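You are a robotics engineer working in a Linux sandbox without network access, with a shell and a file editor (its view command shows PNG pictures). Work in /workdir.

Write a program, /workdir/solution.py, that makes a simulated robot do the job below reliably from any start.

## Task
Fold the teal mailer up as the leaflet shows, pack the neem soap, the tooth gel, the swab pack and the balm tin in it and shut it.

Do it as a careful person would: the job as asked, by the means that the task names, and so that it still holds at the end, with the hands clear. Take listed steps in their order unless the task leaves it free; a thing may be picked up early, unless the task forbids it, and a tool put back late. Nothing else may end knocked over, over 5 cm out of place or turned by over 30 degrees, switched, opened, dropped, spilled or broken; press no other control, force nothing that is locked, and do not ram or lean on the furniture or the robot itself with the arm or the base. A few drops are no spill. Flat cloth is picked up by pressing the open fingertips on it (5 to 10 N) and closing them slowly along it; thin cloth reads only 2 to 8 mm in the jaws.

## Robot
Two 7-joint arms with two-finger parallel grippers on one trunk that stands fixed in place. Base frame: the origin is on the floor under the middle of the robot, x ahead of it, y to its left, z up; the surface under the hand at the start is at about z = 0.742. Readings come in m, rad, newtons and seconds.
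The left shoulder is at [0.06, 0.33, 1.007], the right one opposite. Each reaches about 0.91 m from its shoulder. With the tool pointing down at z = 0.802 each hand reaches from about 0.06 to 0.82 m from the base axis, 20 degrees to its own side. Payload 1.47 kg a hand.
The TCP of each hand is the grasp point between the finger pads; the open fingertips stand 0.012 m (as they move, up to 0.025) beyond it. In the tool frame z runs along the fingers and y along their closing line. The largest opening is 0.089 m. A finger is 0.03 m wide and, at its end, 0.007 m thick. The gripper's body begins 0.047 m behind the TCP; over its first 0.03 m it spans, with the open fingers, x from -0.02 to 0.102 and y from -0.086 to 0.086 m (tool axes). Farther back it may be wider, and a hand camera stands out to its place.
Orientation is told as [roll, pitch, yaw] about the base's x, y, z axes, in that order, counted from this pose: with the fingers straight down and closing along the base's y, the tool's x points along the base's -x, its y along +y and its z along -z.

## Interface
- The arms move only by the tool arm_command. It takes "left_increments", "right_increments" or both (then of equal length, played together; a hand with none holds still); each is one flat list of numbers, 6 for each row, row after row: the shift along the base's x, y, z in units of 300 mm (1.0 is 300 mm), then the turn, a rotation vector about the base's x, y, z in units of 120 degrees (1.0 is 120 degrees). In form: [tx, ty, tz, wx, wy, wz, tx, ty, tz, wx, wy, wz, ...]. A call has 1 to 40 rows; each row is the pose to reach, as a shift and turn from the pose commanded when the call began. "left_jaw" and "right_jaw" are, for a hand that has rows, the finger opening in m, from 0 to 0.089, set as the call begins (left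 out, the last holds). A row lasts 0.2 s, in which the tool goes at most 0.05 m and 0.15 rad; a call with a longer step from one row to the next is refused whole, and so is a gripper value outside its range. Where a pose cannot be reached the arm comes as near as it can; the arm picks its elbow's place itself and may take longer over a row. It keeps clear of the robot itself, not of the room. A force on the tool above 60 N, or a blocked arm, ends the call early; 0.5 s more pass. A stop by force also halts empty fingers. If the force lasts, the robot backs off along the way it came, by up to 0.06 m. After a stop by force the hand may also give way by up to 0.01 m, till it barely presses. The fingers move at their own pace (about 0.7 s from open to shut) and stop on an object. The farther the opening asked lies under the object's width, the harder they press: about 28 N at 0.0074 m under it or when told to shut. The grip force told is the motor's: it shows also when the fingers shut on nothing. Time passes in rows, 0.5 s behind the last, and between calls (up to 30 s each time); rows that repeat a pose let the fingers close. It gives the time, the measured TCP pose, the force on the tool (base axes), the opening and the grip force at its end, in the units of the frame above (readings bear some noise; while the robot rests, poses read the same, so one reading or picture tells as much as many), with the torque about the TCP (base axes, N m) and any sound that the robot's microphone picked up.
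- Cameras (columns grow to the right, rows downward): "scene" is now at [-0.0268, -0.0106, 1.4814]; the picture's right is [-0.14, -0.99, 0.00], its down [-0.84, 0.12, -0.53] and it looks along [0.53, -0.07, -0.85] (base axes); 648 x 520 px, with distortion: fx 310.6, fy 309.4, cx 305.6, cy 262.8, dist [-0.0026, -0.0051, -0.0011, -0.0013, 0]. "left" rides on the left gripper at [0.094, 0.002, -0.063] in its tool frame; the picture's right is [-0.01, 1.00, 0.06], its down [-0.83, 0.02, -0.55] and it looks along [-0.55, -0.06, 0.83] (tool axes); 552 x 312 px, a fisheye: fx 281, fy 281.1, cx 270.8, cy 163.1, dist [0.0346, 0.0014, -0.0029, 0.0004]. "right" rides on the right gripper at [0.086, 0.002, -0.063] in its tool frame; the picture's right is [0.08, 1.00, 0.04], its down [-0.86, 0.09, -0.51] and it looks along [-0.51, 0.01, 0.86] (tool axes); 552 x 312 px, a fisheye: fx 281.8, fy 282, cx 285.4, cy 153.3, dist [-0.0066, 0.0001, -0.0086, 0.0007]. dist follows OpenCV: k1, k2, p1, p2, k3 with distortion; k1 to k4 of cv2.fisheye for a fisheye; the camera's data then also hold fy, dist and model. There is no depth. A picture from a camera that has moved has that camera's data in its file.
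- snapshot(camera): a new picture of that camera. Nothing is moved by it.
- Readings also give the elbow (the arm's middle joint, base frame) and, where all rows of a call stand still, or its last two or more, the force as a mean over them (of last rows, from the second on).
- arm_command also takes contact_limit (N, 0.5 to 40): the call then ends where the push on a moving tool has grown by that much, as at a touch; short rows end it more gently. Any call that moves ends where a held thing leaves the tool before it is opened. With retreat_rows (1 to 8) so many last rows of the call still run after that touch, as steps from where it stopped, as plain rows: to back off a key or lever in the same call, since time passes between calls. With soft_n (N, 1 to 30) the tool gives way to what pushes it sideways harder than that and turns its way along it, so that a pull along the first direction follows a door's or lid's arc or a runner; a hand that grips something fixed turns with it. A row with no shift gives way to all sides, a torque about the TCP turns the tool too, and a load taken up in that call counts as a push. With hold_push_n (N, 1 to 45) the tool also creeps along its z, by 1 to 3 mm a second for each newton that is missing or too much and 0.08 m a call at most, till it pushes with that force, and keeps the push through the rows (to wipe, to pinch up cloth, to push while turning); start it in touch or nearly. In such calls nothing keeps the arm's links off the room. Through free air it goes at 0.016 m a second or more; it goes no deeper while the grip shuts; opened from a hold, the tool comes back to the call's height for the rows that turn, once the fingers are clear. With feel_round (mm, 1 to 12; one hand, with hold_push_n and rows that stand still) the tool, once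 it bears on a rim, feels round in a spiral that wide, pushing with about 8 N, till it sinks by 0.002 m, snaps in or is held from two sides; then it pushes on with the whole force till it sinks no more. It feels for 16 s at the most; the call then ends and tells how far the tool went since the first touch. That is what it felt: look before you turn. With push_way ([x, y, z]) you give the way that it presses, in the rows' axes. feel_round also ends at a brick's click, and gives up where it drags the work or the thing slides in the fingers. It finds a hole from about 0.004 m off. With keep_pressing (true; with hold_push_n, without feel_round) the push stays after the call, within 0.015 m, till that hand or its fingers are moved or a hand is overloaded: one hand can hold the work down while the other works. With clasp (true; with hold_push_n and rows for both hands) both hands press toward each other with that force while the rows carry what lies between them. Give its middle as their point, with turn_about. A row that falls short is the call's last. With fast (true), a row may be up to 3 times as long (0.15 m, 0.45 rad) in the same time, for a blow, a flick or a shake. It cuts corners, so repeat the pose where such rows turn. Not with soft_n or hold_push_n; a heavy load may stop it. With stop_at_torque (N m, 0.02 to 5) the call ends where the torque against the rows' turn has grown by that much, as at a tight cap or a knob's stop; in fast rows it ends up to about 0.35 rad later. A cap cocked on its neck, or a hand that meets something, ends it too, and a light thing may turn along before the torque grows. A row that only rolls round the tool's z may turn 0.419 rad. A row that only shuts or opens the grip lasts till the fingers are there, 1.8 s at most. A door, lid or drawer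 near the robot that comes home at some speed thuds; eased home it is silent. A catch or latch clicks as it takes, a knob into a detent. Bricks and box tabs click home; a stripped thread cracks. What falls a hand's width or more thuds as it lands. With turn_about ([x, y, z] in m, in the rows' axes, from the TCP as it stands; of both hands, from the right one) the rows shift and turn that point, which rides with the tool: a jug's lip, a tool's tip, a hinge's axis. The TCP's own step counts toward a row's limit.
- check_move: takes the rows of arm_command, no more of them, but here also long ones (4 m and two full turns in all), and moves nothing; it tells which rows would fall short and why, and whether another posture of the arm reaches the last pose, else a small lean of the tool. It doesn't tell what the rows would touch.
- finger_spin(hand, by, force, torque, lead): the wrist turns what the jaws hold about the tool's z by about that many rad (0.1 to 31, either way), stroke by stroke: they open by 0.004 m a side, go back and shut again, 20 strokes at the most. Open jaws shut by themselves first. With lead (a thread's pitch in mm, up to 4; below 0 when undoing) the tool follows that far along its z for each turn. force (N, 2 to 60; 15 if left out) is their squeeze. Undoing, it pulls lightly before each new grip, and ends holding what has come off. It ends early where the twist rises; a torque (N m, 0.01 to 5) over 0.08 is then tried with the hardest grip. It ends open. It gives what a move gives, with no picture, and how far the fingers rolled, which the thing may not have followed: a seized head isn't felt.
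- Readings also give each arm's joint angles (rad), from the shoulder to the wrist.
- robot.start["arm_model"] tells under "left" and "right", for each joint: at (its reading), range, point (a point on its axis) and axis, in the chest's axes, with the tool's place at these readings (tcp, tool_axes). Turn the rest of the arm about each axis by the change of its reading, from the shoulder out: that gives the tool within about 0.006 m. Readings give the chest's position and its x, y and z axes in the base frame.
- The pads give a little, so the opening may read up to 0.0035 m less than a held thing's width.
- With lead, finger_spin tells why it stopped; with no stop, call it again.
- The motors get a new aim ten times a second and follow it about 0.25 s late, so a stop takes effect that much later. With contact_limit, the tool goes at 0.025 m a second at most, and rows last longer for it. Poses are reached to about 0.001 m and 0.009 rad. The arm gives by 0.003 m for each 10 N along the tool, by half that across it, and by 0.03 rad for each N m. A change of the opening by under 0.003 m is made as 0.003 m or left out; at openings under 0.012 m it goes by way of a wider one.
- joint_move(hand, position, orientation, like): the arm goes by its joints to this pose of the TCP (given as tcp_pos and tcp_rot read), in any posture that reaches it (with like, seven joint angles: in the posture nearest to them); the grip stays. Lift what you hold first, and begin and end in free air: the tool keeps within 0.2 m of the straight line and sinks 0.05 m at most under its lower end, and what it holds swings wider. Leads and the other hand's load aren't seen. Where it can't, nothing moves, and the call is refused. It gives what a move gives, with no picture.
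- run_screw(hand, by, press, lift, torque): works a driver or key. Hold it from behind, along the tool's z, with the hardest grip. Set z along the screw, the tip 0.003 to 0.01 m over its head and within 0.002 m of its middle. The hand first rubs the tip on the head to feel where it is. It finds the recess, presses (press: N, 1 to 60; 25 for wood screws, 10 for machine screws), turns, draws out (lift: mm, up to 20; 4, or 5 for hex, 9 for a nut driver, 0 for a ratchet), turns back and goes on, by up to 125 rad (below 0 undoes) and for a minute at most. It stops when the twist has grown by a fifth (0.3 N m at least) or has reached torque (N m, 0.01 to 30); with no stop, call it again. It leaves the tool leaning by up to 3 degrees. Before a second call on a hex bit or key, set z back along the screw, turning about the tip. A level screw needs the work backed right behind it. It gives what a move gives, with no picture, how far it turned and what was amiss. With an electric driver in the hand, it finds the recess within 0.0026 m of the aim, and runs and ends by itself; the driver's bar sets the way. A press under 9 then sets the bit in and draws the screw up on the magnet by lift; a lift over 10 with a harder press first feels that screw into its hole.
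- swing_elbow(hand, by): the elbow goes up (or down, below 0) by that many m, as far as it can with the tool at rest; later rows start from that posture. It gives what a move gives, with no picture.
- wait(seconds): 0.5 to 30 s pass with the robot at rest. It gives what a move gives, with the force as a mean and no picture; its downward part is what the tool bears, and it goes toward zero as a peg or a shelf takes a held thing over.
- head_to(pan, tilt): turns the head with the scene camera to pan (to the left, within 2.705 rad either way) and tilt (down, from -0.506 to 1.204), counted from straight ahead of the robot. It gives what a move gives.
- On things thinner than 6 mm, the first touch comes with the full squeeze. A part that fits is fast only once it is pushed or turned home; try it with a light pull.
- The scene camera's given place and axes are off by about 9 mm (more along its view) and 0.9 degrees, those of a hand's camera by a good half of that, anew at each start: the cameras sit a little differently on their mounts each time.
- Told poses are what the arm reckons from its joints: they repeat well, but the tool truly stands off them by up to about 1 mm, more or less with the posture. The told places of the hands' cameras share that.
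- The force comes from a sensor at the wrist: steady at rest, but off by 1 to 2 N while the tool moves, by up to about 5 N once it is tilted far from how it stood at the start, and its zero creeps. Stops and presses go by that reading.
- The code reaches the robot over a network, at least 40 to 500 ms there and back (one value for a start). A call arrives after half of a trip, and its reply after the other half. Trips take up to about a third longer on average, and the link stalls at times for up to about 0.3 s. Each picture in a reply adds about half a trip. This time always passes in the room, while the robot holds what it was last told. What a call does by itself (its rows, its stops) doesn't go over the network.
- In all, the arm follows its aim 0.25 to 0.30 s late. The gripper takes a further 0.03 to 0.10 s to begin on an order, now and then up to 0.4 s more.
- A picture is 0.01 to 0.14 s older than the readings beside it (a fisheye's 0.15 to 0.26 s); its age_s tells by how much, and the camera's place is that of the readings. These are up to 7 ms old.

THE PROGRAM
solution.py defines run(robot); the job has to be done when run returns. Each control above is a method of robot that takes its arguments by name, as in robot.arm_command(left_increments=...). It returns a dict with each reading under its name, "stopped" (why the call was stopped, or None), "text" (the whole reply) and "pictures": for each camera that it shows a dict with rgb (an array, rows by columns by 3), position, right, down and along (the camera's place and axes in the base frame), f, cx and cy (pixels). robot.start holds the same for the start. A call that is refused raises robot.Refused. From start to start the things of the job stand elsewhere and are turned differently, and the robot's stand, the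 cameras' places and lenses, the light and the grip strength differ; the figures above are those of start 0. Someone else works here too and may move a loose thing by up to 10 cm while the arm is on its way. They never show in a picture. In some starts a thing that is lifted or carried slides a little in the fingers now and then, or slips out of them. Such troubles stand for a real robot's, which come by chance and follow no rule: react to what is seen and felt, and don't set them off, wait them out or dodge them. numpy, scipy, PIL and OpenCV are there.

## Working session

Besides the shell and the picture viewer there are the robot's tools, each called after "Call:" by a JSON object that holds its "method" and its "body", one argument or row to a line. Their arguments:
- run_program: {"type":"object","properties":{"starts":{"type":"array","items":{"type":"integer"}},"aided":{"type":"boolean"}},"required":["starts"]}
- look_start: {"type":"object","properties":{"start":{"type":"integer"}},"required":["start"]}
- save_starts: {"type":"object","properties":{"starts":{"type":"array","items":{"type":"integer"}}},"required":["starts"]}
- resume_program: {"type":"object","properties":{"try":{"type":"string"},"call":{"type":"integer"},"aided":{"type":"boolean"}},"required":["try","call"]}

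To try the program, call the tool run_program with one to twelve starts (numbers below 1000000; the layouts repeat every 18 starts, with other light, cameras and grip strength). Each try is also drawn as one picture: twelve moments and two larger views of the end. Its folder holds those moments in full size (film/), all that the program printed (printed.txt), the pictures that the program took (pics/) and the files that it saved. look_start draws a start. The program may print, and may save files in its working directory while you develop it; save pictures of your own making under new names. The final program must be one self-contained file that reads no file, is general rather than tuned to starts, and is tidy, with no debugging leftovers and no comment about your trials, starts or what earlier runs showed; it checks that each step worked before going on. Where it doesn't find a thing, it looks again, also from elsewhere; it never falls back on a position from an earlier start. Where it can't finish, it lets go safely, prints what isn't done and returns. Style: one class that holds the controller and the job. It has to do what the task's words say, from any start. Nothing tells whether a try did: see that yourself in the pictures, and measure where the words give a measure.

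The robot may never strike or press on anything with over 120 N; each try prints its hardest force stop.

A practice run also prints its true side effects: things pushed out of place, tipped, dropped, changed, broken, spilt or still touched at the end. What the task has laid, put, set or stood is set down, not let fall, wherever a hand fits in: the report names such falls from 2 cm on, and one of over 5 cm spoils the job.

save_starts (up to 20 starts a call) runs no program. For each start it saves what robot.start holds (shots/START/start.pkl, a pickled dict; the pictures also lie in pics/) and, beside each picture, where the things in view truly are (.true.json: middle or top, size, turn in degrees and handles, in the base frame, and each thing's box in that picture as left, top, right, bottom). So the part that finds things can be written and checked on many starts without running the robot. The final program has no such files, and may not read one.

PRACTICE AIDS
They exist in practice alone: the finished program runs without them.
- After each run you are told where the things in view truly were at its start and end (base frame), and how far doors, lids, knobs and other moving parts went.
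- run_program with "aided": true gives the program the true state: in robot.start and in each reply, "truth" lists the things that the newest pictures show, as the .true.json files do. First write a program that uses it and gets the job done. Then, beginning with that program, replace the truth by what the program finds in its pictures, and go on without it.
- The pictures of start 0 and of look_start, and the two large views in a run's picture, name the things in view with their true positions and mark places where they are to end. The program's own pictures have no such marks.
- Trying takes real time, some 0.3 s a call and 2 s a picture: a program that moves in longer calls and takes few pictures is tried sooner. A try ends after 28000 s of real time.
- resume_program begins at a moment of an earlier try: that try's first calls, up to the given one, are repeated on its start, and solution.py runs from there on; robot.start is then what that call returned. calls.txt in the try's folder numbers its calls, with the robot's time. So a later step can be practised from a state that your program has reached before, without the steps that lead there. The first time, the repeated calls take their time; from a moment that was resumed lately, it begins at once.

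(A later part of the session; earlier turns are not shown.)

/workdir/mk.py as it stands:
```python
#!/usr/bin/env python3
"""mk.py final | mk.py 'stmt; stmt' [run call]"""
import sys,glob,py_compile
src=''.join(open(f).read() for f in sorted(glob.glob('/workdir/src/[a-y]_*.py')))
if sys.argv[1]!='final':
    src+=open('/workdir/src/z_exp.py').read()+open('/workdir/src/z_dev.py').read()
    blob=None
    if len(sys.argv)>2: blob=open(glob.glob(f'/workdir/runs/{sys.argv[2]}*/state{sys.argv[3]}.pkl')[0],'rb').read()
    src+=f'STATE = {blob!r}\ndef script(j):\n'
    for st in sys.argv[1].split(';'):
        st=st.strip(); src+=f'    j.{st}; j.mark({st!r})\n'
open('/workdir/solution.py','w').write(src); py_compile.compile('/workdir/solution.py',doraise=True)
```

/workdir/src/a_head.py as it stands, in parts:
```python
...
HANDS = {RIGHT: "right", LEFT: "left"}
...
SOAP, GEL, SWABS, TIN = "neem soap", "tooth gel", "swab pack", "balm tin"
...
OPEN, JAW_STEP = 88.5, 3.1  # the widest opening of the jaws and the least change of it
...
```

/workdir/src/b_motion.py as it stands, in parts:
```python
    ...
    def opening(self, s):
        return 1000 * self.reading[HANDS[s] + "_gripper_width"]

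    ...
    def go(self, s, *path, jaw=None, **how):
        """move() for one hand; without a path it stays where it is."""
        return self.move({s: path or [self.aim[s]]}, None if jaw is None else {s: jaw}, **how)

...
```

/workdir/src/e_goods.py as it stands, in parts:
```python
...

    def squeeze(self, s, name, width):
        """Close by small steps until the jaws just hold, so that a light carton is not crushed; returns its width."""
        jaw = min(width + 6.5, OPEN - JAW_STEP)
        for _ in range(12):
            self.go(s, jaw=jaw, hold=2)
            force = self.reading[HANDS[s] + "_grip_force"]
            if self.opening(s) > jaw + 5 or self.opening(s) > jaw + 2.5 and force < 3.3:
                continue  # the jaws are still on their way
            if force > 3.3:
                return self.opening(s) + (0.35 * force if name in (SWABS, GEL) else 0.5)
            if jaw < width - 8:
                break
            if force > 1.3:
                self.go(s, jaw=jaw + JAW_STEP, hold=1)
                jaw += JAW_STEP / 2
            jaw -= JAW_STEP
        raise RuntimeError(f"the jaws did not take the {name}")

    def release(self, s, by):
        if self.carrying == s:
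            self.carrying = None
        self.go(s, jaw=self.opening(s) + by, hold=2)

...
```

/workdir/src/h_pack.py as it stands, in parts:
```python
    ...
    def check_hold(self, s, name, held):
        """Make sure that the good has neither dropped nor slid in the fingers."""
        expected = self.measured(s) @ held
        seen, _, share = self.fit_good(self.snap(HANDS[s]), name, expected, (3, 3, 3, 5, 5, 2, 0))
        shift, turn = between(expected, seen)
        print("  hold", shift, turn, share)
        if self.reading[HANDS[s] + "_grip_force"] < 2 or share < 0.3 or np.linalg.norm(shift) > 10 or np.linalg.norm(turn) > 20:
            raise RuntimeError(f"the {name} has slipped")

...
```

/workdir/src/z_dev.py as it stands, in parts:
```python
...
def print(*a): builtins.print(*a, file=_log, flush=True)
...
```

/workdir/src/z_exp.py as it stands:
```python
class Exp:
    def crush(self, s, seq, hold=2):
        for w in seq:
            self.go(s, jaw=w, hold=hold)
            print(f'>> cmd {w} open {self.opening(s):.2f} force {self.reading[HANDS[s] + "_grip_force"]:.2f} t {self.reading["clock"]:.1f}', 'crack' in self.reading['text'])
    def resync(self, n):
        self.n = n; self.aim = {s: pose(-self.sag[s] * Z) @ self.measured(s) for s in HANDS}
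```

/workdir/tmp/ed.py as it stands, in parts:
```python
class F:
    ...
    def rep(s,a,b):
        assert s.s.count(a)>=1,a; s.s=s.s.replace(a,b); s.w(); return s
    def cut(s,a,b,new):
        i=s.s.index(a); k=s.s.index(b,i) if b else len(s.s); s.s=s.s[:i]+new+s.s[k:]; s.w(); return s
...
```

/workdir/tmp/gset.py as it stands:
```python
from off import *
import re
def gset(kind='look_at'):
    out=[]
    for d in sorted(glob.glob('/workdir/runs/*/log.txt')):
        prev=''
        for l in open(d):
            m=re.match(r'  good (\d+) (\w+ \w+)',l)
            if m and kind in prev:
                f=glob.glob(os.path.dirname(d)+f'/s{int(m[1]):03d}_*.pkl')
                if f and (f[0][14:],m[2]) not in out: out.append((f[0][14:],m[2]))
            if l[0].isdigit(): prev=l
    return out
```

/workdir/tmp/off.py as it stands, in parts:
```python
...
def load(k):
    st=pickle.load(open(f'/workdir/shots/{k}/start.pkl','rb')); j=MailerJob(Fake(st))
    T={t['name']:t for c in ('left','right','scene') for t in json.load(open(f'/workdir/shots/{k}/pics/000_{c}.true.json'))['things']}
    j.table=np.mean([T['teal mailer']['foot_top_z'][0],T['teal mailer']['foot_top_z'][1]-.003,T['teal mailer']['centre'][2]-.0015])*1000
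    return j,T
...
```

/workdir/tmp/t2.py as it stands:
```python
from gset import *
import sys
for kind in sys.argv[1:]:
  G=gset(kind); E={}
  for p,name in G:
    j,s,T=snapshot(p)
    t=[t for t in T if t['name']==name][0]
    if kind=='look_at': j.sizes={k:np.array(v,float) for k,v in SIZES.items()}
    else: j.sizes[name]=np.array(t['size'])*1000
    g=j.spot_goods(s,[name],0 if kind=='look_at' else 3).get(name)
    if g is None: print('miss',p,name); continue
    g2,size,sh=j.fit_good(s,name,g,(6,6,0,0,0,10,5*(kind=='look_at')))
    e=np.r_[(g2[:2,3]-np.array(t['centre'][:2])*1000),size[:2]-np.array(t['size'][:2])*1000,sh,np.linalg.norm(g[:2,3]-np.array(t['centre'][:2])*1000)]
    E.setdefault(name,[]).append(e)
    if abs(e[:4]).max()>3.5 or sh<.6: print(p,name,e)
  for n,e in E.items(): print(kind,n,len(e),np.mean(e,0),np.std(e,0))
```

```bash
cd /workdir && sed -n '41,200p' runs/062*/log.txt | grep '>>' ; echo ----; awk '/^4[0-9] |^5[0-9] |good 4|good 5/' runs/061_start3/log.txt | cut -c1-170; cat runs/062*/printed.txt; python3 - <<'E'
import pickle,glob
d=pickle.load(open(sorted(glob.glob('/workdir/runs/061_start3/s041*'))[0],'rb'))
for t in d['truth']:
    if 'now' not in t: print(t)
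E
```

```text
>> cmd 22 open 22.00 force 0.50 t 106.3 False
>> cmd 22 open 22.00 force 0.10 t 107.8 False
>> cmd 30 open 30.10 force 0.10 t 109.6 False
>> cmd 21.5 open 22.00 force 1.90 t 111.2 False
>> cmd 30 open 29.50 force 0.00 t 112.9 False
>> cmd 21 open 21.60 force 2.80 t 114.5 False
>> cmd 30 open 29.50 force 0.00 t 116.1 False
>> cmd 20 open 21.60 force 4.90 t 117.7 False
>> cmd 30 open 30.40 force 0.10 t 119.3 False
>> cmd 19 open 20.90 force 8.10 t 121.0 False
>> cmd 30 open 29.50 force 0.00 t 122.6 False
>> cmd 18 open 20.90 force 7.90 t 124.7 False
>> cmd 30 open 30.40 force 0.00 t 126.3 False
>> cmd 24 open 24.50 force 0.10 t 128.0 False
----
40 look_at:688 arm_c R[265.6,-123.2,94.8]F[0,0,0]w88g0 
  good 41 tooth gel err [-0.3 -1.3  0. ] -0.6 t0 size err [ 0.4 -0.   0. ] share 0.97
42 pick:710 arm_c R[265.1,-124.3,34.4]F[0,0,0]w40g0 
43 pick:711 arm_c R[265.1,-123.3,9.0]F[0,0,0]w40g0 
44 squeeze:721 arm_c R[265.1,-123.6,8.2]F[0,0,0]w32g0 
45 squeeze:721 arm_c R[265.1,-123.6,8.0]F[0,0,0]w29g0 
46 squeeze:721 arm_c R[265.1,-123.6,7.9]F[0,0,0]w26g0 
47 squeeze:721 arm_c R[265.1,-123.6,8.0]F[0,0,0]w24g0  stopped in row 3 (right hand): the held thing left the tool;
48 squeeze:721 arm_c L[-361.2,-35.5,247.8]F[0,1,0]w89g0 R[265.1,-123.5,8.0]F[0,0,0]w24g1 
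49 squeeze:721 arm_c R[265.0,-123.5,8.0]F[0,0,0]w22g5  heard: crack
50 pick:714 arm_c R[265.2,-123.4,38.0]F[0,0,-1]w22g5 
51 park:779 arm_c R[393.4,-10.9,37.8]F[0,0,-1]w22g5 
52 park:780 arm_c R[392.8,-11.2,9.7]F[0,-1,4]w22g5 
53 release:738 arm_c R[392.8,-11.2,10.2]F[0,0,0]w33g0 
54 park:782 arm_c R[392.8,-11.6,98.7]F[0,0,0]w33g0 
55 find_goods:659 joint R[420.0,-207.5,235.9]F[0,1,0]w33g0 
58 look_at:687 joint R[386.0,-134.5,83.2]F[0,0,0]w33g0 
59 look_at:688 arm_c R[385.9,-134.4,95.2]F[0,0,0]w89g0 
  good 403 tooth gel err [ 0.6  1.5 -2.9] 0.6 t0 size err [-6.4 -2.   0. ] share 0.76
  good 412 neem soap err [-0.5 -0.7  1. ] -2.0 t0 size err [ 0.9 -0.2  1. ] share 0.81
  good 412 tooth gel err [-0.6  2.7  0. ] -0.1 t0 size err [-6.4 -2.   0. ] share 0.67
  good 412 swab pack err [ 0.1 -1.9  0. ] -0.8 t0 size err [-2.  -1.1  0. ] share 1.00
  good 412 balm tin err [ 3.  -4.2  0. ] 41.2 t0 size err [-0. -0. -1.] share 0.54
{'name': 'teal mailer', 'centre': [0.452, 0.055, 0.735], 'size': [0.196, 0.105, 0.003], 'yaw': -78.0, 'tilt': 0, 'foot_top_z': [0.733, 0.736]}
{'name': 'neem soap', 'centre': [0.404, -0.347, 0.742], 'size': [0.07, 0.044, 0.019], 'yaw': 142.0, 'tilt': 0, 'foot_top_z': [0.733, 0.752]}
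{'name': 'teal mailer inside', 'top': [0.456, 0.056, 0.736], 'size': [0.152, 0.078], 'yaw': -78.0}
{'name': 'tooth gel', 'centre': [0.389, -0.229, 0.743], 'size': [0.089, 0.026, 0.02], 'yaw': 40.0, 'tilt': 0, 'foot_top_z': [0.733, 0.753]}
{'name': 'swab pack', 'centre': [0.589, 0.31, 0.742], 'size': [0.082, 0.039, 0.018], 'yaw': -95.0, 'tilt': 0, 'foot_top_z': [0.733, 0.751]}
{'name': 'balm tin', 'centre': [0.431, 0.344, 0.742], 'size': [0.048, 0.048, 0.019], 'yaw': 116.0, 'tilt': 0, 'foot_top_z': [0.733, 0.752]}
```

```bash
cd /workdir && for r in runs/061_start*; do echo == $r; grep -E "squeeze|good [0-9]+ (tooth|swab).*size err.*share" $r/log.txt | grep -B1 squeeze | sed -E 's/ arm_c [LR]\[[^]]*\]F\[[^]]*\]/ /; s/squeeze:[0-9]+//; s/ err.*size err/ /; s/M\[.*//' | tr '\n' ' ' | sed 's/-- */\n/g' | cut -c1-220; echo; done
```

```text
== runs/061_start1
  good 41 tooth gel  [ 3.3  0.9 -1. ] share 0.93 44  w33g0  45  w29g0  46  w26g0  47  w25g4  61  w52g0  62  w49g0  63  w47g18  stopped in row 3 (left hand): the held thing left the tool;  64  w47g3 R[333.8,-146.1,235.8]F
good 312 swab pack  [-1.7 -0.7  0. ] share 0.80 322  w80g0  323  w78g0  324  w74g0  325  w74g18    good 344 swab pack  [-1.7 -0.7  0. ] share 0.87 354  w52g0  355  w49g0  356  w47g1  357  w46g17  
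good 377 tooth gel  [ 4.1  1.2 -1. ] share 0.86 380  w33g0  381  w30g0  382  w27g0  383  w25g4  

== runs/061_start2
  good 41 tooth gel  [7.4 1.7 0. ] share 0.83 44  w36g0  45  w33g0  46  w30g0  47  w28g3  48  w31g0  49  w28g7    good 61 tooth gel  [7.8 1.8 0. ] share 0.78 64  w36g0  65  w33g0  66  w30g0  67  w28g2  stopped in row 3 (
good 381 swab pack  [ 1.5  0.3 -1. ] share 0.89 391  w73g0  392  w70g0  393  w66g0  394  w66g18    good 413 swab pack  [ 1.5  0.3 -1. ] share 0.95 423  w52g0  424  w49g0  425  w46g0  426  w46g17  
good 446 tooth gel  [7.1 1.6 0. ] share 0.76 449  w36g0  450  w32g0  451  w30g0  452  w28g3  453  w31g0  454  w28g10  

== runs/061_start3
  good 41 tooth gel  [ 0.4 -0.   0. ] share 0.97 44  w32g0  45  w29g0  46  w26g0  47  w24g0  stopped in row 3 (right hand): the held thing left the tool; 48  w89g0 R[265.1,-123.5,8.0]F[0,0,0]w24g1  49  w22g5  heard: crac
good 327 swab pack  [-2.  -1.1  0. ] share 0.90 337  w76g0  338  w73g0  339  w70g2  340  w73g0  341  w70g18    good 360 swab pack  [-2.  -1.1  0. ] share 1.00 370  w53g0  371  w50g0  372  w48g1  373  w48g17  
good 393 tooth gel  [-11.9  -3.6   0. ] share 0.87 396  w29g0  397  w25g0  398  w22g0  399  w22g7  

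== runs/061_start4
44  w48g0  45  w44g0  46  w42g0  47  w41g18    good 58 swab pack  [ 1.6  0.2 -1. ] share 0.93 61  w44g0  62  w41g0  63  w38g0  64  w36g6  78  w53g0  79  w50g0  80  w48g3  stopped in row 3 (right hand): the held thing lef

== runs/061_start6
44  w51g0  45  w48g0  46  w46g3  47  w46g3  48  w46g18    good 59 swab pack  [ 1.  0. -1.] share 0.98 62  w41g0  63  w38g0  64  w35g0  65  w34g5    good 76 tooth gel  [ 6.5  2.  -1. ] share 0.82 79  w35g0  80  w32g0  81 
good 340 swab pack  [ 2.   0.5 -1. ] share 0.64 350  w70g0  351  w68g0  352  w64g0  353  w64g4    good 372 swab pack  [ 2.   0.5 -1. ] share 0.98 382  w51g0  383  w48g0  384  w47g3  385  w49g0  386  w47g5  
good 406 tooth gel  [ 6.4  2.  -1. ] share 0.83 409  w35g0  410  w31g0  411  w28g0  412  w26g3  413  w29g0  414  w26g8    good 427 tooth gel  [ 7.1  2.2 -1. ] share 0.80 430  w34g0  431  w31g0  432  w28g0  433  w26g2  43

== runs/061_start7
  good 41 tooth gel  [2.9 0.1 1. ] share 0.84 44  w32g0  45  w29g0  46  w26g0  47  w25g4  61  w47g0  62  w44g0  63  w41g0  64  w40g18  78  w54g0  79  w52g0  80  w49g2  81  w52g0  82  w49g18    good 296 swab pack  [-0.6 -

== runs/061_start8
  good 47 tooth gel  [ 0.7 -0.1 -1. ] share 1.00 50  w33g0  51  w30g0  52  w27g0  53  w27g7  67  w50g0  68  w46g0  69  w44g2  70  w47g0  71  w44g18  85  w76g0  86  w73g0  87  w70g0  88  w70g19    good 312 swab pack  [ 0.
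good 337 swab pack  [1.6 0.2 0. ] share 0.63 347  w77g0  348  w73g0  349  w70g0  350  w70g18    good 369 swab pack  [1.6 0.2 0. ] share 0.65 379  w50g0  380  w47g0  381  w44g1  382  w44g16  
good 402 tooth gel  [ 2.1  0.3 -1. ] share 0.96 405  w34g0  406  w31g0  407  w28g0  408  w27g7  

== runs/061_start9
44  w48g0  45  w45g0  46  w42g0  47  w41g18    good 58 swab pack  [ 1.5  0.9 -1. ] share 0.93 61  w40g0  62  w37g0  63  w34g0  64  w33g5  
good 81 tooth gel  [-1.  -0.3  1. ] share 1.00 84  w33g0  85  w30g0  86  w27g1  87  w27g9    good 340 swab pack  [ 1.7  1.  -1. ] share 0.99 343  w78g0  344  w75g0  345  w72g0  346  w70g3  347  w73g0  348  w70g7  
good 367 swab pack  [ 2.4  1.3 -1. ] share 0.91 377  w74g0  378  w71g0  379  w68g0  380  w67g18    good 399 swab pack  [ 2.4  1.3 -1. ] share 0.93 409  w54g0  410  w51g0  411  w48g1  412  w48g17  
good 435 tooth gel  [-0.4 -0.1  1. ] share 1.00 438  w34g0  439  w31g0  440  w27g1  441  w30g0  442  w27g5  
```

```bash
cd /workdir && ./mk.py 'resync(43); crush(1,(22.6,22.6,32,22.6,32,22,32,21,32,23,32,23.5,32,24,32,24.5,32,24.2,32,24.8,32,25,32,24.5,32,25.5))' 061_start3 33
```

```text
(no output)
```

Call:
{"method": "resume_program", "body": {
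  "try": "061_start3",
  "call": 43,
  "aided": true
}}

```text
start 3: the program ran to its end; ended at 116 s after 26 calls; force stops 0; side effects: the hand isn't clear of pc paste; picture: runs/063_start3/film.png
truly, at the start (base frame, m): teal mailer middle [0.452, 0.055, 0.734], turned -78.0 degrees; neem soap middle [0.404, -0.347, 0.742], turned 142.0 degrees; teal mailer inside top [0.456, 0.056, 0.736], turned -78.0 degrees; tooth gel middle [0.389, -0.229, 0.743], turned 40.0 degrees; swab pack middle [0.589, 0.31, 0.742], turned -95.0 degrees; balm tin middle [0.431, 0.344, 0.742], turned 116.0 degrees; teal mailer left inner wall middle [0.414, 0.229, 0.734], turned to 0.0 degrees (shut 90.0, open 0.0); teal mailer left wall top middle [0.419, 0.202, 0.734], turned to 0.0 degrees (shut 90.0, open 0.0); teal mailer left back ear middle [0.501, 0.186, 0.734], turned to 0.0 degrees (shut 90.0, open 0.0); teal mailer left outer wall middle [0.425, 0.175, 0.734], turned to 0.0 degrees (shut 90.0, open 0.0); teal mailer left lid wing middle [0.579, 0.19, 0.734], turned to 0.0 degrees (shut 90.0, open 0.0); teal mailer left front ear middle [0.353, 0.154, 0.734], turned to -0.0 degrees (shut 90.0, open 0.0); teal mailer right inner wall middle [0.49, -0.119, 0.734], turned to 0.0 degrees (shut 90.0, open 0.0); teal mailer right wall top middle [0.484, -0.092, 0.734], turned to 0.0 degrees (shut 90.0, open 0.0); teal mailer right front ear middle [0.403, -0.076, 0.734], turned to -0.0 degrees (shut 90.0, open 0.0); teal mailer right outer wall middle [0.478, -0.065, 0.734], turned to -0.0 degrees (shut 90.0, open 0.0)
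truly, at the end (base frame, m): teal mailer middle [0.452, 0.055, 0.735], turned -78.0 degrees; neem soap middle [0.404, -0.347, 0.742], turned 142.0 degrees; teal mailer inside top [0.456, 0.056, 0.736], turned -78.0 degrees; tooth gel middle [0.389, -0.23, 0.743], turned 40.0 degrees; swab pack middle [0.589, 0.31, 0.742], turned -95.0 degrees; balm tin middle [0.431, 0.344, 0.742], turned 116.0 degrees; teal mailer right inner wall middle [0.49, -0.119, 0.735], turned to -0.0 degrees (shut 90.0, open 0.0); teal mailer right front ear middle [0.403, -0.076, 0.735], turned to 0.0 degrees (shut 90.0, open 0.0); teal mailer right wall top middle [0.485, -0.092, 0.735], turned to -0.0 degrees (shut 90.0, open 0.0); teal mailer right outer wall middle [0.479, -0.065, 0.735], turned to 0.0 degrees (shut 90.0, open 0.0); teal mailer right back ear middle [0.551, -0.043, 0.735], turned to 0.0 degrees (shut 90.0, open 0.0); teal mailer front wall middle [0.377, 0.039, 0.735], turned to 0.0 degrees (shut 90.0, open 0.0); teal mailer left inner wall middle [0.414, 0.229, 0.735], turned to -0.0 degrees (shut 90.0, open 0.0); teal mailer right lid wing middle [0.625, -0.014, 0.735], turned to 0.0 degrees (shut 90.0, open 0.0); teal mailer back wall middle [0.527, 0.072, 0.734], turned to 0.0 degrees (shut 90.0, open 0.0); teal mailer left wall top middle [0.42, 0.203, 0.735], turned to -0.0 degrees (shut 90.0, open 0.0)
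truly, parts that move: teal mailer left inner wall turns from 90 (shut) to 0 (open) degrees: 0 at the start, 0 to 0 on the way, -0 at the end; teal mailer left wall top turns from 90 (shut) to 0 (open) degrees: 0 at the start, 0 to 0 on the way, -0 at the end; teal mailer left back ear turns from 90 (shut) to 0 (open) degrees: 0 at the start, 0 to 0 on the way, 0 at the end; teal mailer left outer wall turns from 90 (shut) to 0 (open) degrees: 0 at the start, 0 to 0 on the way, 0 at the end; teal mailer left lid wing turns from 90 (shut) to 0 (open) degrees: 0 at the start, 0 to 0 on the way, 0 at the end; teal mailer left front ear turns from 90 (shut) to 0 (open) degrees: -0 at the start, -0 to -0 on the way, -0 at the end; teal mailer right inner wall turns from 90 (shut) to 0 (open) degrees: 0 at the start, 0 to 0 on the way, -0 at the end; teal mailer right wall top turns from 90 (shut) to 0 (open) degrees: 0 at the start, 0 to 0 on the way, -0 at the end
```

```bash
cd /workdir && grep '>>' runs/063*/log.txt
```

```text
>> cmd 22.6 open 24.50 force 5.40 t 74.9 False
>> cmd 22.6 open 24.50 force 5.00 t 76.4 False
>> cmd 32 open 32.00 force 0.10 t 78.0 False
>> cmd 22.6 open 24.50 force 5.30 t 79.6 False
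>> cmd 32 open 32.00 force 0.00 t 81.3 False
>> cmd 22 open 23.60 force 6.20 t 82.9 False
>> cmd 32 open 32.00 force 0.10 t 84.5 False
>> cmd 21 open 23.20 force 6.50 t 86.1 False
>> cmd 32 open 31.70 force 0.00 t 87.7 False
>> cmd 23 open 23.20 force 1.50 t 89.3 False
>> cmd 32 open 32.00 force 0.00 t 91.0 False
>> cmd 23.5 open 23.60 force 1.20 t 92.6 False
>> cmd 32 open 31.70 force 0.10 t 94.2 False
>> cmd 24 open 23.60 force 0.50 t 95.8 False
>> cmd 32 open 31.70 force 0.00 t 97.4 False
>> cmd 24.5 open 24.50 force 0.10 t 99.1 False
>> cmd 32 open 31.70 force 0.00 t 100.7 False
>> cmd 24.2 open 24.50 force 0.10 t 102.3 False
>> cmd 32 open 31.70 force 0.10 t 103.9 False
>> cmd 24.8 open 24.50 force 0.00 t 105.6 False
>> cmd 32 open 31.70 force 0.00 t 107.2 False
>> cmd 25 open 24.50 force 0.10 t 108.8 False
>> cmd 32 open 31.70 force 0.00 t 110.4 False
>> cmd 24.5 open 24.50 force 0.00 t 112.3 False
>> cmd 32 open 31.70 force 0.00 t 113.9 False
>> cmd 25.5 open 25.60 force 0.00 t 115.5 False
```

```bash
cd /workdir && ./mk.py 'resync(43); crush(1,(32,24.5,24.5,32,24,24,32,23.5,32,25.5,32))' 061_start3 33
```

```text
(no output)
```

Call:
{"method": "resume_program", "body": {
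  "try": "061_start3",
  "call": 43
}}

```text
start 3: the program ran to its end; ended at 92 s after 12 calls; force stops 0; side effects: the hand isn't clear of pc paste; picture: runs/064_start3/film.png
truly, at the start (base frame, m): teal mailer middle [0.452, 0.055, 0.734], turned -78.0 degrees; neem soap middle [0.404, -0.347, 0.742], turned 142.0 degrees; teal mailer inside top [0.456, 0.056, 0.736], turned -78.0 degrees; tooth gel middle [0.389, -0.229, 0.743], turned 40.0 degrees; swab pack middle [0.589, 0.31, 0.742], turned -95.0 degrees; balm tin middle [0.431, 0.344, 0.742], turned 116.0 degrees; teal mailer left inner wall middle [0.414, 0.229, 0.734], turned to 0.0 degrees (shut 90.0, open 0.0); teal mailer left wall top middle [0.419, 0.202, 0.734], turned to 0.0 degrees (shut 90.0, open 0.0); teal mailer left back ear middle [0.501, 0.186, 0.734], turned to 0.0 degrees (shut 90.0, open 0.0); teal mailer left outer wall middle [0.425, 0.175, 0.734], turned to 0.0 degrees (shut 90.0, open 0.0); teal mailer left lid wing middle [0.579, 0.19, 0.734], turned to 0.0 degrees (shut 90.0, open 0.0); teal mailer left front ear middle [0.353, 0.154, 0.734], turned to -0.0 degrees (shut 90.0, open 0.0); teal mailer right inner wall middle [0.49, -0.119, 0.734], turned to 0.0 degrees (shut 90.0, open 0.0); teal mailer right wall top middle [0.484, -0.092, 0.734], turned to 0.0 degrees (shut 90.0, open 0.0); teal mailer right front ear middle [0.403, -0.076, 0.734], turned to -0.0 degrees (shut 90.0, open 0.0); teal mailer right outer wall middle [0.478, -0.065, 0.734], turned to -0.0 degrees (shut 90.0, open 0.0)
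truly, at the end (base frame, m): teal mailer middle [0.452, 0.055, 0.735], turned -78.0 degrees; neem soap middle [0.404, -0.347, 0.742], turned 142.0 degrees; teal mailer inside top [0.456, 0.056, 0.736], turned -78.0 degrees; tooth gel middle [0.389, -0.23, 0.743], turned 40.0 degrees; swab pack middle [0.589, 0.31, 0.742], turned -95.0 degrees; balm tin middle [0.431, 0.344, 0.742], turned 116.0 degrees; teal mailer right inner wall middle [0.49, -0.119, 0.735], turned to -0.0 degrees (shut 90.0, open 0.0); teal mailer right front ear middle [0.403, -0.076, 0.735], turned to 0.0 degrees (shut 90.0, open 0.0); teal mailer right wall top middle [0.485, -0.092, 0.735], turned to -0.0 degrees (shut 90.0, open 0.0); teal mailer right outer wall middle [0.479, -0.065, 0.735], turned to 0.0 degrees (shut 90.0, open 0.0); teal mailer right back ear middle [0.551, -0.043, 0.735], turned to 0.0 degrees (shut 90.0, open 0.0); teal mailer front wall middle [0.377, 0.039, 0.735], turned to 0.0 degrees (shut 90.0, open 0.0); teal mailer left inner wall middle [0.414, 0.229, 0.735], turned to -0.0 degrees (shut 90.0, open 0.0); teal mailer right lid wing middle [0.625, -0.014, 0.735], turned to 0.0 degrees (shut 90.0, open 0.0); teal mailer back wall middle [0.527, 0.072, 0.734], turned to 0.0 degrees (shut 90.0, open 0.0); teal mailer left wall top middle [0.42, 0.203, 0.735], turned to -0.0 degrees (shut 90.0, open 0.0)
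truly, parts that move: teal mailer left inner wall turns from 90 (shut) to 0 (open) degrees: 0 at the start, 0 to 0 on the way, -0 at the end; teal mailer left wall top turns from 90 (shut) to 0 (open) degrees: 0 at the start, 0 to 0 on the way, -0 at the end; teal mailer left back ear turns from 90 (shut) to 0 (open) degrees: 0 at the start, 0 to 0 on the way, 0 at the end; teal mailer left outer wall turns from 90 (shut) to 0 (open) degrees: 0 at the start, 0 to 0 on the way, 0 at the end; teal mailer left lid wing turns from 90 (shut) to 0 (open) degrees: 0 at the start, 0 to 0 on the way, 0 at the end; teal mailer left front ear turns from 90 (shut) to 0 (open) degrees: -0 at the start, -0 to -0 on the way, -0 at the end; teal mailer right inner wall turns from 90 (shut) to 0 (open) degrees: 0 at the start, 0 to 0 on the way, -0 at the end; teal mailer right wall top turns from 90 (shut) to 0 (open) degrees: 0 at the start, 0 to 0 on the way, -0 at the end
```

```bash
cd /workdir && grep '>>' runs/064*/log.txt
```

```text
>> cmd 32 open 32.00 force 0.00 t 74.9 False
>> cmd 24.5 open 25.60 force 3.10 t 76.6 False
>> cmd 24.5 open 25.60 force 3.80 t 78.0 False
>> cmd 32 open 32.40 force 0.00 t 79.6 False
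>> cmd 24 open 23.90 force 0.70 t 82.7 False
>> cmd 24 open 23.90 force 1.00 t 84.1 False
>> cmd 32 open 32.00 force 0.00 t 85.8 False
>> cmd 23.5 open 23.90 force 1.80 t 87.4 False
>> cmd 32 open 31.70 force 0.10 t 89.0 False
>> cmd 25.5 open 25.60 force 0.00 t 90.6 False
>> cmd 32 open 31.70 force 0.00 t 92.2 False
```

```bash
cd /workdir && ./mk.py 'resync(43); crush(1,(23,32,23,32,23.4,32,23.4,32,25.5,32,22,32,25.5,32,21,32,25,32,32,32,32,32,32,32,32,25,32,20,32,19,32,18,32,17,32,16,32,15,32,14,32,13,32))' 061_start3 33
```

```text
(no output)
```

Call:
{"method": "resume_program", "body": {
  "try": "061_start3",
  "call": 43
}}

```text
start 3: the program ran to its end; ended at 143 s after 43 calls; force stops 0; side effects: pc paste broken; the hand isn't clear of pc paste; picture: runs/065_start3/film.png
truly, at the start (base frame, m): teal mailer middle [0.452, 0.055, 0.734], turned -78.0 degrees; neem soap middle [0.404, -0.347, 0.742], turned 142.0 degrees; teal mailer inside top [0.456, 0.056, 0.736], turned -78.0 degrees; tooth gel middle [0.389, -0.229, 0.743], turned 40.0 degrees; swab pack middle [0.589, 0.31, 0.742], turned -95.0 degrees; balm tin middle [0.431, 0.344, 0.742], turned 116.0 degrees; teal mailer left inner wall middle [0.414, 0.229, 0.734], turned to 0.0 degrees (shut 90.0, open 0.0); teal mailer left wall top middle [0.419, 0.202, 0.734], turned to 0.0 degrees (shut 90.0, open 0.0); teal mailer left back ear middle [0.501, 0.186, 0.734], turned to 0.0 degrees (shut 90.0, open 0.0); teal mailer left outer wall middle [0.425, 0.175, 0.734], turned to 0.0 degrees (shut 90.0, open 0.0); teal mailer left lid wing middle [0.579, 0.19, 0.734], turned to 0.0 degrees (shut 90.0, open 0.0); teal mailer left front ear middle [0.353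, 0.154, 0.734], turned to -0.0 degrees (shut 90.0, open 0.0); teal mailer right inner wall middle [0.49, -0.119, 0.734], turned to 0.0 degrees (shut 90.0, open 0.0); teal mailer right wall top middle [0.484, -0.092, 0.734], turned to 0.0 degrees (shut 90.0, open 0.0); teal mailer right front ear middle [0.403, -0.076, 0.734], turned to -0.0 degrees (shut 90.0, open 0.0); teal mailer right outer wall middle [0.478, -0.065, 0.734], turned to -0.0 degrees (shut 90.0, open 0.0)
truly, at the end (base frame, m): teal mailer middle [0.452, 0.055, 0.735], turned -78.0 degrees; neem soap middle [0.404, -0.347, 0.742], turned 142.0 degrees; teal mailer inside top [0.456, 0.056, 0.736], turned -78.0 degrees; tooth gel middle [0.389, -0.23, 0.743], turned 40.0 degrees; swab pack middle [0.589, 0.31, 0.742], turned -95.0 degrees; balm tin middle [0.431, 0.344, 0.742], turned 116.0 degrees; teal mailer right inner wall middle [0.49, -0.119, 0.735], turned to -0.0 degrees (shut 90.0, open 0.0); teal mailer right front ear middle [0.403, -0.076, 0.735], turned to 0.0 degrees (shut 90.0, open 0.0); teal mailer right wall top middle [0.485, -0.092, 0.735], turned to -0.0 degrees (shut 90.0, open 0.0); teal mailer right outer wall middle [0.479, -0.065, 0.735], turned to 0.0 degrees (shut 90.0, open 0.0); teal mailer right back ear middle [0.551, -0.043, 0.735], turned to 0.0 degrees (shut 90.0, open 0.0); teal mailer front wall middle [0.377, 0.039, 0.735], turned to 0.0 degrees (shut 90.0, open 0.0); teal mailer left inner wall middle [0.414, 0.229, 0.735], turned to -0.0 degrees (shut 90.0, open 0.0); teal mailer right lid wing middle [0.625, -0.014, 0.735], turned to 0.0 degrees (shut 90.0, open 0.0); teal mailer back wall middle [0.527, 0.072, 0.734], turned to 0.0 degrees (shut 90.0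, open 0.0); teal mailer left wall top middle [0.42, 0.203, 0.735], turned to -0.0 degrees (shut 90.0, open 0.0)
truly, parts that move: teal mailer left inner wall turns from 90 (shut) to 0 (open) degrees: 0 at the start, 0 to 0 on the way, -0 at the end; teal mailer left wall top turns from 90 (shut) to 0 (open) degrees: 0 at the start, 0 to 0 on the way, -0 at the end; teal mailer left back ear turns from 90 (shut) to 0 (open) degrees: 0 at the start, 0 to 0 on the way, 0 at the end; teal mailer left outer wall turns from 90 (shut) to 0 (open) degrees: 0 at the start, 0 to 0 on the way, 0 at the end; teal mailer left lid wing turns from 90 (shut) to 0 (open) degrees: 0 at the start, 0 to 0 on the way, 0 at the end; teal mailer left front ear turns from 90 (shut) to 0 (open) degrees: -0 at the start, -0 to -0 on the way, -0 at the end; teal mailer right inner wall turns from 90 (shut) to 0 (open) degrees: 0 at the start, 0 to 0 on the way, -0 at the end; teal mailer right wall top turns from 90 (shut) to 0 (open) degrees: 0 at the start, 0 to 0 on the way, -0 at the end
```

```bash
cd /workdir && grep -E '>>|heard|left the' runs/065*/log.txt | grep -v 'cmd 32' | cut -c1-150
```

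```text
>> cmd 23 open 24.50 force 5.50 t 74.9 False
>> cmd 23 open 24.50 force 3.80 t 78.2 False
>> cmd 23.4 open 24.50 force 3.20 t 81.5 False
>> cmd 23.4 open 24.80 force 3.00 t 84.8 False
>> cmd 25.5 open 25.20 force 0.10 t 88.1 False
>> cmd 22 open 23.90 force 5.60 t 91.6 False
>> cmd 25.5 open 25.60 force 0.00 t 94.9 False
>> cmd 21 open 23.20 force 6.20 t 98.1 False
>> cmd 25 open 24.80 force 0.00 t 101.3 False
>> cmd 25 open 24.80 force 0.10 t 114.6 False
71 crush:1382 arm_c R[265.0,-123.4,7.9]F[0,0,0]w22g7  heard: crack
>> cmd 20 open 22.30 force 7.00 t 117.8 True
>> cmd 19 open 21.20 force 7.70 t 121.3 False
>> cmd 18 open 20.00 force 8.70 t 124.6 False
>> cmd 17 open 19.60 force 9.00 t 127.9 False
>> cmd 16 open 18.70 force 9.00 t 131.7 False
>> cmd 15 open 17.60 force 10.60 t 134.9 False
>> cmd 14 open 16.70 force 10.90 t 138.1 False
>> cmd 13 open 16.40 force 11.60 t 141.3 False
```

```bash
cd /workdir
cd tmp && python3 - <<'E'
from ed import F
f=F('e_goods.py')
f.cut('    def squeeze(self','    def release(self','''    def grip_force(self, s):
        return self.reading[HANDS[s] + "_grip_force"]

    def squeeze(self, s, name, width):
        """Close the jaws until they hold a good, and return its width.

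        Their least step could crush a light carton, so they back off and close a little farther each time.
        """
        soft = name in (SWABS, GEL)
        jaw = min(1.03 * width + 2, OPEN - JAW_STEP)
        while jaw > width - 7:
            self.go(s, jaw=jaw, hold=3)
            if self.opening(s) > jaw + 2 and self.grip_force(s) < 1:
                self.go(s, hold=3)
            if self.grip_force(s) > (1.3 if soft else 8):
                return self.opening(s) + 0.5
            if soft:
                closer = 0.8 if self.grip_force(s) < 0.6 else 0.5
                self.go(s, jaw=jaw + JAW_STEP, hold=1)
            jaw -= closer if soft else JAW_STEP
        raise RuntimeError(f"the jaws did not take the {name}")

''')
F('h_pack.py').rep('self.reading[HANDS[s] + "_grip_force"] < 2 or','self.grip_force(s) < 0.5 or')
E
cat ed.py; grep -n "def squeeze" -A22 ../src/e_goods.py | tail -8; python3 t2.py look_at 2>&1 | grep -E "gel|swab" | cut -c1-140 | tail -50
```

```text
class F:
    def __init__(s,p): s.p='/workdir/src/'+p; s.s=open(s.p).read()
    def rep(s,a,b):
        assert s.s.count(a)>=1,a; s.s=s.s.replace(a,b); s.w(); return s
    def cut(s,a,b,new):
        i=s.s.index(a); k=s.s.index(b,i) if b else len(s.s); s.s=s.s[:i]+new+s.s[k:]; s.w(); return s
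    def add(s,new): s.s+=new; s.w(); return s
    def w(s): open(s.p,'w').write(s.s)
81-                self.go(s, jaw=jaw + JAW_STEP, hold=1)
82-            jaw -= closer if soft else JAW_STEP
83-        raise RuntimeError(f"the jaws did not take the {name}")
84-
85-    def release(self, s, by):
86-        if self.carrying == s:
87-            self.carrying = None
88-        self.go(s, jaw=self.opening(s) + by, hold=2)
051_start0/s068_left.pkl tooth gel [-1.14  2.69  4.65  0.61  0.86  2.77]
051_start14/s072_right.pkl swab pack [-4.21 -3.89 -4.87 -2.26  0.78  4.49]
051_start14/s086_left.pkl tooth gel [1.89 2.12 5.59 1.33 0.86 2.89]
055_start14/s394_left.pkl tooth gel [1.65 0.83 4.11 0.9  0.9  2.96]
056_start14/s394_left.pkl tooth gel [1.23 0.6  3.53 0.73 0.96 2.93]
059_start1/s041_right.pkl tooth gel [ 4.72 -0.66  4.65  1.32  0.81  5.42]
059_start3/s364_right.pkl tooth gel [12.45  9.82 -0.92 -0.43  0.62 17.48]
059_start5/s041_right.pkl tooth gel [ 0.32 -2.93  3.51  0.31  0.85  2.92]
061_start1/s041_right.pkl tooth gel [ 4.09 -0.27  3.34  0.94  0.93  5.1 ]
061_start1/s377_right.pkl tooth gel [4.99 0.18 4.01 1.13 0.85 5.31]
061_start2/s041_right.pkl tooth gel [ 2.63 -3.19  7.36  1.72  0.83  2.43]
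061_start2/s061_right.pkl tooth gel [ 3.26 -3.46  7.27  1.69  0.81  3.11]
061_start2/s446_right.pkl tooth gel [ 2.25 -2.34  5.93  1.3   0.82  2.6 ]
061_start3/s393_right.pkl tooth gel [  8.85   5.36 -10.46  -3.2    0.71  16.04]
061_start6/s076_left.pkl tooth gel [-2.76  2.07  6.48  2.01  0.82  1.51]
061_start6/s406_left.pkl tooth gel [-2.03  1.79  5.51  1.73  0.82  1.53]
061_start6/s427_left.pkl tooth gel [0.03 4.16 6.91 2.14 0.84 2.71]
061_start8/s041_right.pkl tooth gel [-16.83   0.14   4.32   0.96   0.6   24.08]
061_start9/s075_right.pkl tooth gel [ 21.78 -16.49  -2.35  -0.68   0.56  28.47]
look_at swab pack 26 [-0.23 -0.3   0.3  -0.05  0.96  2.39] [1.57 1.96 1.31 0.64 0.05 1.12]
look_at tooth gel 44 [1.14 0.19 1.94 0.31 0.89 4.18] [4.88 3.35 3.21 0.94 0.11 5.8 ]
```

```bash
cd /workdir && grep -n -E "^##|LETGO" runs/061_start1/log.txt | cut -c1-160; cat la ls_
```

```text
27:## survey call 33 t=50
86:## fold_front call 97 t=169
109:## lift_lid call 121 t=210
137:## fold_back call 150 t=261
159:## fold_ears 1 call 173 t=320
181:## fold_ears -1 call 196 t=379
222:## fold_side -1 call 238 t=460
260:## fold_side 1 call 277 t=526
298:## pack swab pack call 313 t=586
334:## pack neem soap call 345 t=638
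366:## pack balm tin call 371 t=678
400:## pack tooth gel call 397 t=720
428:## fold_flap call 428 t=776
450:## fold_wing 1 call 451 t=815
472:## fold_wing -1 call 474 t=854
488:LETGO a wing caught on its wall ['shut_lid:1312']
511:LETGO a wing caught on its wall ['shut_lid:1312']
534:LETGO a wing caught on its wall ['shut_lid:1312']
558:LETGO a wing caught on its wall ['shut_lid:1312']
581:LETGO a wing caught on its wall ['shut_lid:1312']
588:## shut_lid call 600 t=1066
590:## part() call 600 t=1066
591:## end call 600 t=1066
#!/bin/bash
./lg "${1:-[0-9]}" ${2:-1} | sed -E 's/ M\[-?[0-2],-?[0-2],[123]\]y-?[01]t0//; s/:[0-9]+ / /; s, [0-9]+(/[0-9]+){2\,},,'
#!/bin/bash
# ls_ N : summary of the newest N runs
for d in $(ls -d runs/* | sort | tail -${1:-1}); do echo "== $d $(tail -1 $d/log.txt)"; grep -E "LETGO|FAILED|Error|Stopped|while letting|The mailer|crack|thud" $d/log.txt | sed -E "s/, '(go|move|call|reach|swing):[0-9]+'//g; s/'//g" | cut -c1-150 | uniq -c; done
```

```bash
cd /workdir && sed -n '429,512p' runs/061_start1/log.txt | sed -E 's/ M\[-?[0-2],-?[0-2],[123]\]y-?[01]t0//; s/:[0-9]+ / /; s, [0-9]+(/[0-9]+){2\,},,; s/ arm_c//' | cut -c1-170
```

```text
429 take_front joint L[-237.1,0.0,130.0]F[1,-1,0]w88g0 
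  locate 430 [470.8   1.6] -0.5 89 err [1.8 0.6] 0.5 [90] 
431 take_front L[-29.9,-52.7,69.6]F[1,-1,0]w40g0 
432 take_front L[-29.8,-52.6,36.4]F[1,-1,0]w40g0 
433 take_front L[-29.5,-52.6,35.7]F[1,-1,0]w3g26 
  locate 434 [471.7   0.9] 0.7 69/69 err [ 0.7 -0.1] 1.7 [90] 
435 take_front L[-31.2,-52.3,35.6]F[1,-2,2]w3g25 
436 fold_wing joint R[242.2,-0.6,120.3]F[0,-1,0]w89g0 
437 fold_wing R[120.7,97.6,103.6]F[0,0,0]w40g0 
438 fold_wing L[-32.9,-51.6,35.6]F[-2,-2,5]w3g26 R[89.7,45.7,104.1]F[2,0,-2]w40g0 M[-3,0,1]y-1t0 Rwg=81
439 fold_wing R[45.8,54.0,104.2]F[0,-1,0]w40g1 Rwg=149
440 fold_wing R[43.7,48.1,104.3]F[0,-1,0]w29g0 LID=-2 Rwg=146
441 fold_wing R[40.1,44.1,104.2]F[-1,0,0]w27g15 Rwg=142
442 fold_wing R[45.6,25.6,104.4]F[0,0,0]w62g0 Rwg=80
443 fold_wing R[232.9,0.2,120.1]F[0,0,0]w62g0 
444 leave_front L[-31.2,-52.6,35.7]F[1,-1,0]w30g0 
445 leave_front L[-229.8,-0.6,119.6]F[1,-1,0]w30g0 
446 inspect joint R[232.9,0.1,120.8]F[0,0,0]w62g0 
447 inspect joint L[-230.0,0.6,120.2]F[1,-2,0]w30g0 
448 inspect L[-241.5,-0.4,124.4]F[1,-2,0]w89g0 R[241.4,0.8,123.8]F[0,0,0]w88g0 
  locate 451 [472.3   2.4] 0.4 err [1.3 0.4] 1.4 [90, 80] M[0,-1,0]y-1t0 
## fold_wing 1 call 451 t=815
452 take_front joint R[236.5,-0.2,129.5]F[0,0,0]w88g0 
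  locate 453 [472.3   2.5] -0.3 86/87 err [1.3 0.5] 0.7 [90] 
454 take_front R[30.0,-52.7,70.3]F[1,0,0]w40g0 M[-6,-1,0]y0t0 LID=-0 Rwg=116
455 take_front R[30.5,-52.0,35.8]F[0,0,0]w40g0 M[-5,2,0]y1t0 Rwg=81
456 take_front R[30.3,-52.0,35.4]F[0,0,0]w3g25 M[-4,-1,0]y0t0 
  locate 457 [472.9   8.4] 0.3 69/69 err [1.9 2.4] 0.3 [90] M[2,-2,0]y-0t0 
458 take_front R[35.4,-53.1,35.4]F[1,-1,4]w3g26 
459 fold_wing joint L[-242.0,0.2,120.1]F[2,-2,0]w89g0 
460 fold_wing L[-121.0,97.0,104.1]F[2,-3,0]w40g0 
461 fold_wing L[-91.0,45.8,103.0]F[-1,-1,-1]w40g0 M[4,-1,0]y-1t0 Lwg=72
462 fold_wing L[-47.1,54.1,103.4]F[0,-3,0]w40g0 Lwg=151
463 fold_wing L[-43.5,48.6,103.9]F[1,-3,0]w29g1 
464 fold_wing L[-40.5,43.9,103.8]F[0,-2,-1]w22g0 
465 fold_wing L[-45.6,25.3,103.9]F[2,-2,0]w61g0 Lwg=89
466 fold_wing L[-234.0,-0.7,119.6]F[2,-2,0]w61g0 
467 leave_front R[35.0,-53.3,35.6]F[0,0,0]w30g0 
468 leave_front R[229.9,0.0,119.2]F[-1,0,-1]w30g0 
469 inspect joint R[229.3,0.5,119.7]F[-1,0,0]w30g0 
470 inspect joint L[-234.0,0.7,121.2]F[2,-2,0]w61g0 
471 inspect L[-241.6,0.7,123.9]F[2,-2,0]w88g0 R[241.0,0.3,123.8]F[0,0,0]w89g0 
  locate 474 [471.   -1.8] 0.6 err [2.  1.2] 1.6 [90, 88] M[1,-2,0]y-2t0 
## fold_wing -1 call 474 t=854
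475 inspect joint R[241.6,0.2,123.7]F[0,-1,0]w89g0 
476 inspect joint L[-241.1,0.4,123.8]F[2,-2,0]w88g0 
477 inspect L[-241.4,0.5,123.7]F[2,-2,0]w88g0 R[241.6,0.2,123.7]F[-1,-1,0]w89g0 
  locate 480 [471.   -1.9] 0.6 err [2.  1.1] 1.6 [90, -1] 
481 over_lid R[230.2,-0.3,220.2]F[0,0,0]w40g0 
482 over_lid joint R[150.4,49.6,220.6]F[0,0,0]w40g0 
  locate 483 [470.9  -1.8] 0.4 86/85 err [1.9 1.2] 1.4 [90] 
484 over_lid R[-0.1,49.2,220.3]F[0,0,0]w40g0 
485 lower_lid R[0.8,49.7,175.4]F[0,0,0]w40g0 
486 lower_lid R[0.6,50.2,153.9]F[0,-1,4]w40g0 TUCK=90
487 lower_lid R[-0.5,-15.4,133.4]F[-1,-2,5]w40g0 LID=34 Riw=85 Rwt=95 TUCK=81 stopped in row 11 (right hand): the force on the tool change
488 lower_lid R[200.0,-24.7,177.5]F[0,0,0]w40g0 LID=15
489 inspect joint R[230.4,0.3,119.9]F[0,0,0]w40g0 
490 inspect L[-241.5,-0.5,123.9]F[2,-2,0]w88g0 R[241.1,0.7,124.3]F[0,0,0]w88g0 
  locate 493 [471.  -2.] 0.5 err [2. 1.] 1.5 [90, 16] 
LETGO a wing caught on its wall ['shut_lid:1312']
494 release R[240.9,0.1,124.3]F[0,0,0]w88g0 
495 let_go R[325.7,-0.4,195.2]F[-1,0,0]w88g0 
496 release L[-241.7,-0.1,123.9]F[2,-2,0]w88g0 
497 let_go L[-326.7,0.1,194.8]F[2,-2,0]w88g0 
498 let_go joint R[396.6,-134.1,247.7]F[0,0,0]w88g0 
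499 let_go joint L[-402.9,-127.1,247.3]F[0,-1,0]w88g0 
a wing caught on its wall; trying again
500 inspect joint R[241.6,0.3,124.6]F[0,0,0]w88g0 
501 inspect joint L[-241.1,0.2,123.7]F[1,-2,0]w88g0 
502 inspect L[-241.2,0.1,123.9]F[2,-2,0]w88g0 R[241.5,-0.5,124.5]F[0,0,0]w88g0 
  locate 505 [471.  -2.] 0.5 err [2. 1.] 1.5 [90, 17] 
506 over_lid R[230.3,-0.5,220.2]F[0,0,0]w40g0 
507 over_lid joint R[149.6,50.0,220.5]F[0,0,0]w40g0 
  locate 508 [471.   -1.7] 0.4 87/86 err [2.  1.3] 1.4 [90] 
509 over_lid R[0.4,50.0,221.0]F[0,0,0]w40g0 
510 lower_lid R[0.5,17.0,171.3]F[0,0,0]w40g0 
511 lower_lid R[0.1,24.1,149.5]F[0,-1,3]w40g0 
512 lower_lid R[-0.5,-14.5,132.8]F[0,-3,7]w36g4 LID=35 stopped in row 7 (right hand): the force on the tool changed
513 lower_lid R[199.3,-23.3,178.2]F[0,0,0]w40g0 
514 inspect joint R[229.5,0.3,120.0]F[0,0,0]w40g0 
515 inspect L[-241.3,0.3,123.8]F[2,-2,0]w88g0 R[241.2,0.3,124.2]F[0,0,0]w88g0 
  locate 518 [471.   -2.3] 0.5 err [2.  0.7] 1.5 [90, 17] 
LETGO a wing caught on its wall ['shut_lid:1312']
519 release R[240.5,0.0,124.2]F[0,0,0]w88g0 
```

```bash
cd /workdir && cat > lx <<'E'
#!/bin/bash
# lx run from to : log lines between two call numbers
awk -v a=$2 -v b=$3 '/^[0-9]+ /{n=$1} n>=a&&n<=b' runs/$1*/log.txt | sed -E 's/ M\[-?[0-2],-?[0-2],[0123]\]y-?[01]t0//; s/:[0-9]+ / /; s/ arm_c//; s/\.[0-9]([],])/\1/g; s/F\[-?[01],-?[01],-?[01]\]//g; s/g0//g' | cut -c1-${4:-170}
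E
chmod +x lx; grep -n -E "^##|LETGO" runs/061_start4/log.txt | cut -c1-120; grep -n -E "^## fold_(wing|flap)|LETGO" runs/061_start9/log.txt | cut -c1-120
```

```text
27:## survey call 33 t=67
117:## fold_front call 132 t=277
140:## lift_lid call 156 t=332
172:## fold_back call 189 t=401
178:LETGO the front wall is not in the jaws ['fold_ears:1001', 'take_front:921']
188:LETGO the mailer does not look as it should ['fold_ears:1001', 'take_front:916', 'locate:1470', 'locate:639']
195:LETGO the mailer does not look as it should ['fold_ears:1001', 'take_front:916', 'locate:1470', 'locate:639']
202:LETGO the mailer does not look as it should ['fold_ears:1001', 'take_front:916', 'locate:1470', 'locate:639']
209:LETGO the mailer does not look as it should ['fold_ears:1001', 'take_front:916', 'locate:1470', 'locate:639']
213:## fold_ears 1 call 224 t=472
215:## part() call 224 t=472
216:## end call 224 t=472
282:LETGO the right wall did not lock ['fold_side:1092']
484:## fold_flap call 487 t=970
506:## fold_wing 1 call 510 t=1012
513:LETGO the mailer has moved ['fold_wing:1231', 'take_front:922', 'confirm_place:647']
527:LETGO the mailer has moved ['fold_wing:1231', 'take_front:922', 'confirm_place:647']
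538:LETGO the mailer has moved ['fold_wing:1231', 'take_front:922', 'confirm_place:647']
549:LETGO the mailer has moved ['fold_wing:1231', 'take_front:922', 'confirm_place:647']
560:LETGO the mailer has moved ['fold_wing:1231', 'take_front:922', 'confirm_place:647']
564:## fold_wing -1 call 558 t=1102
```

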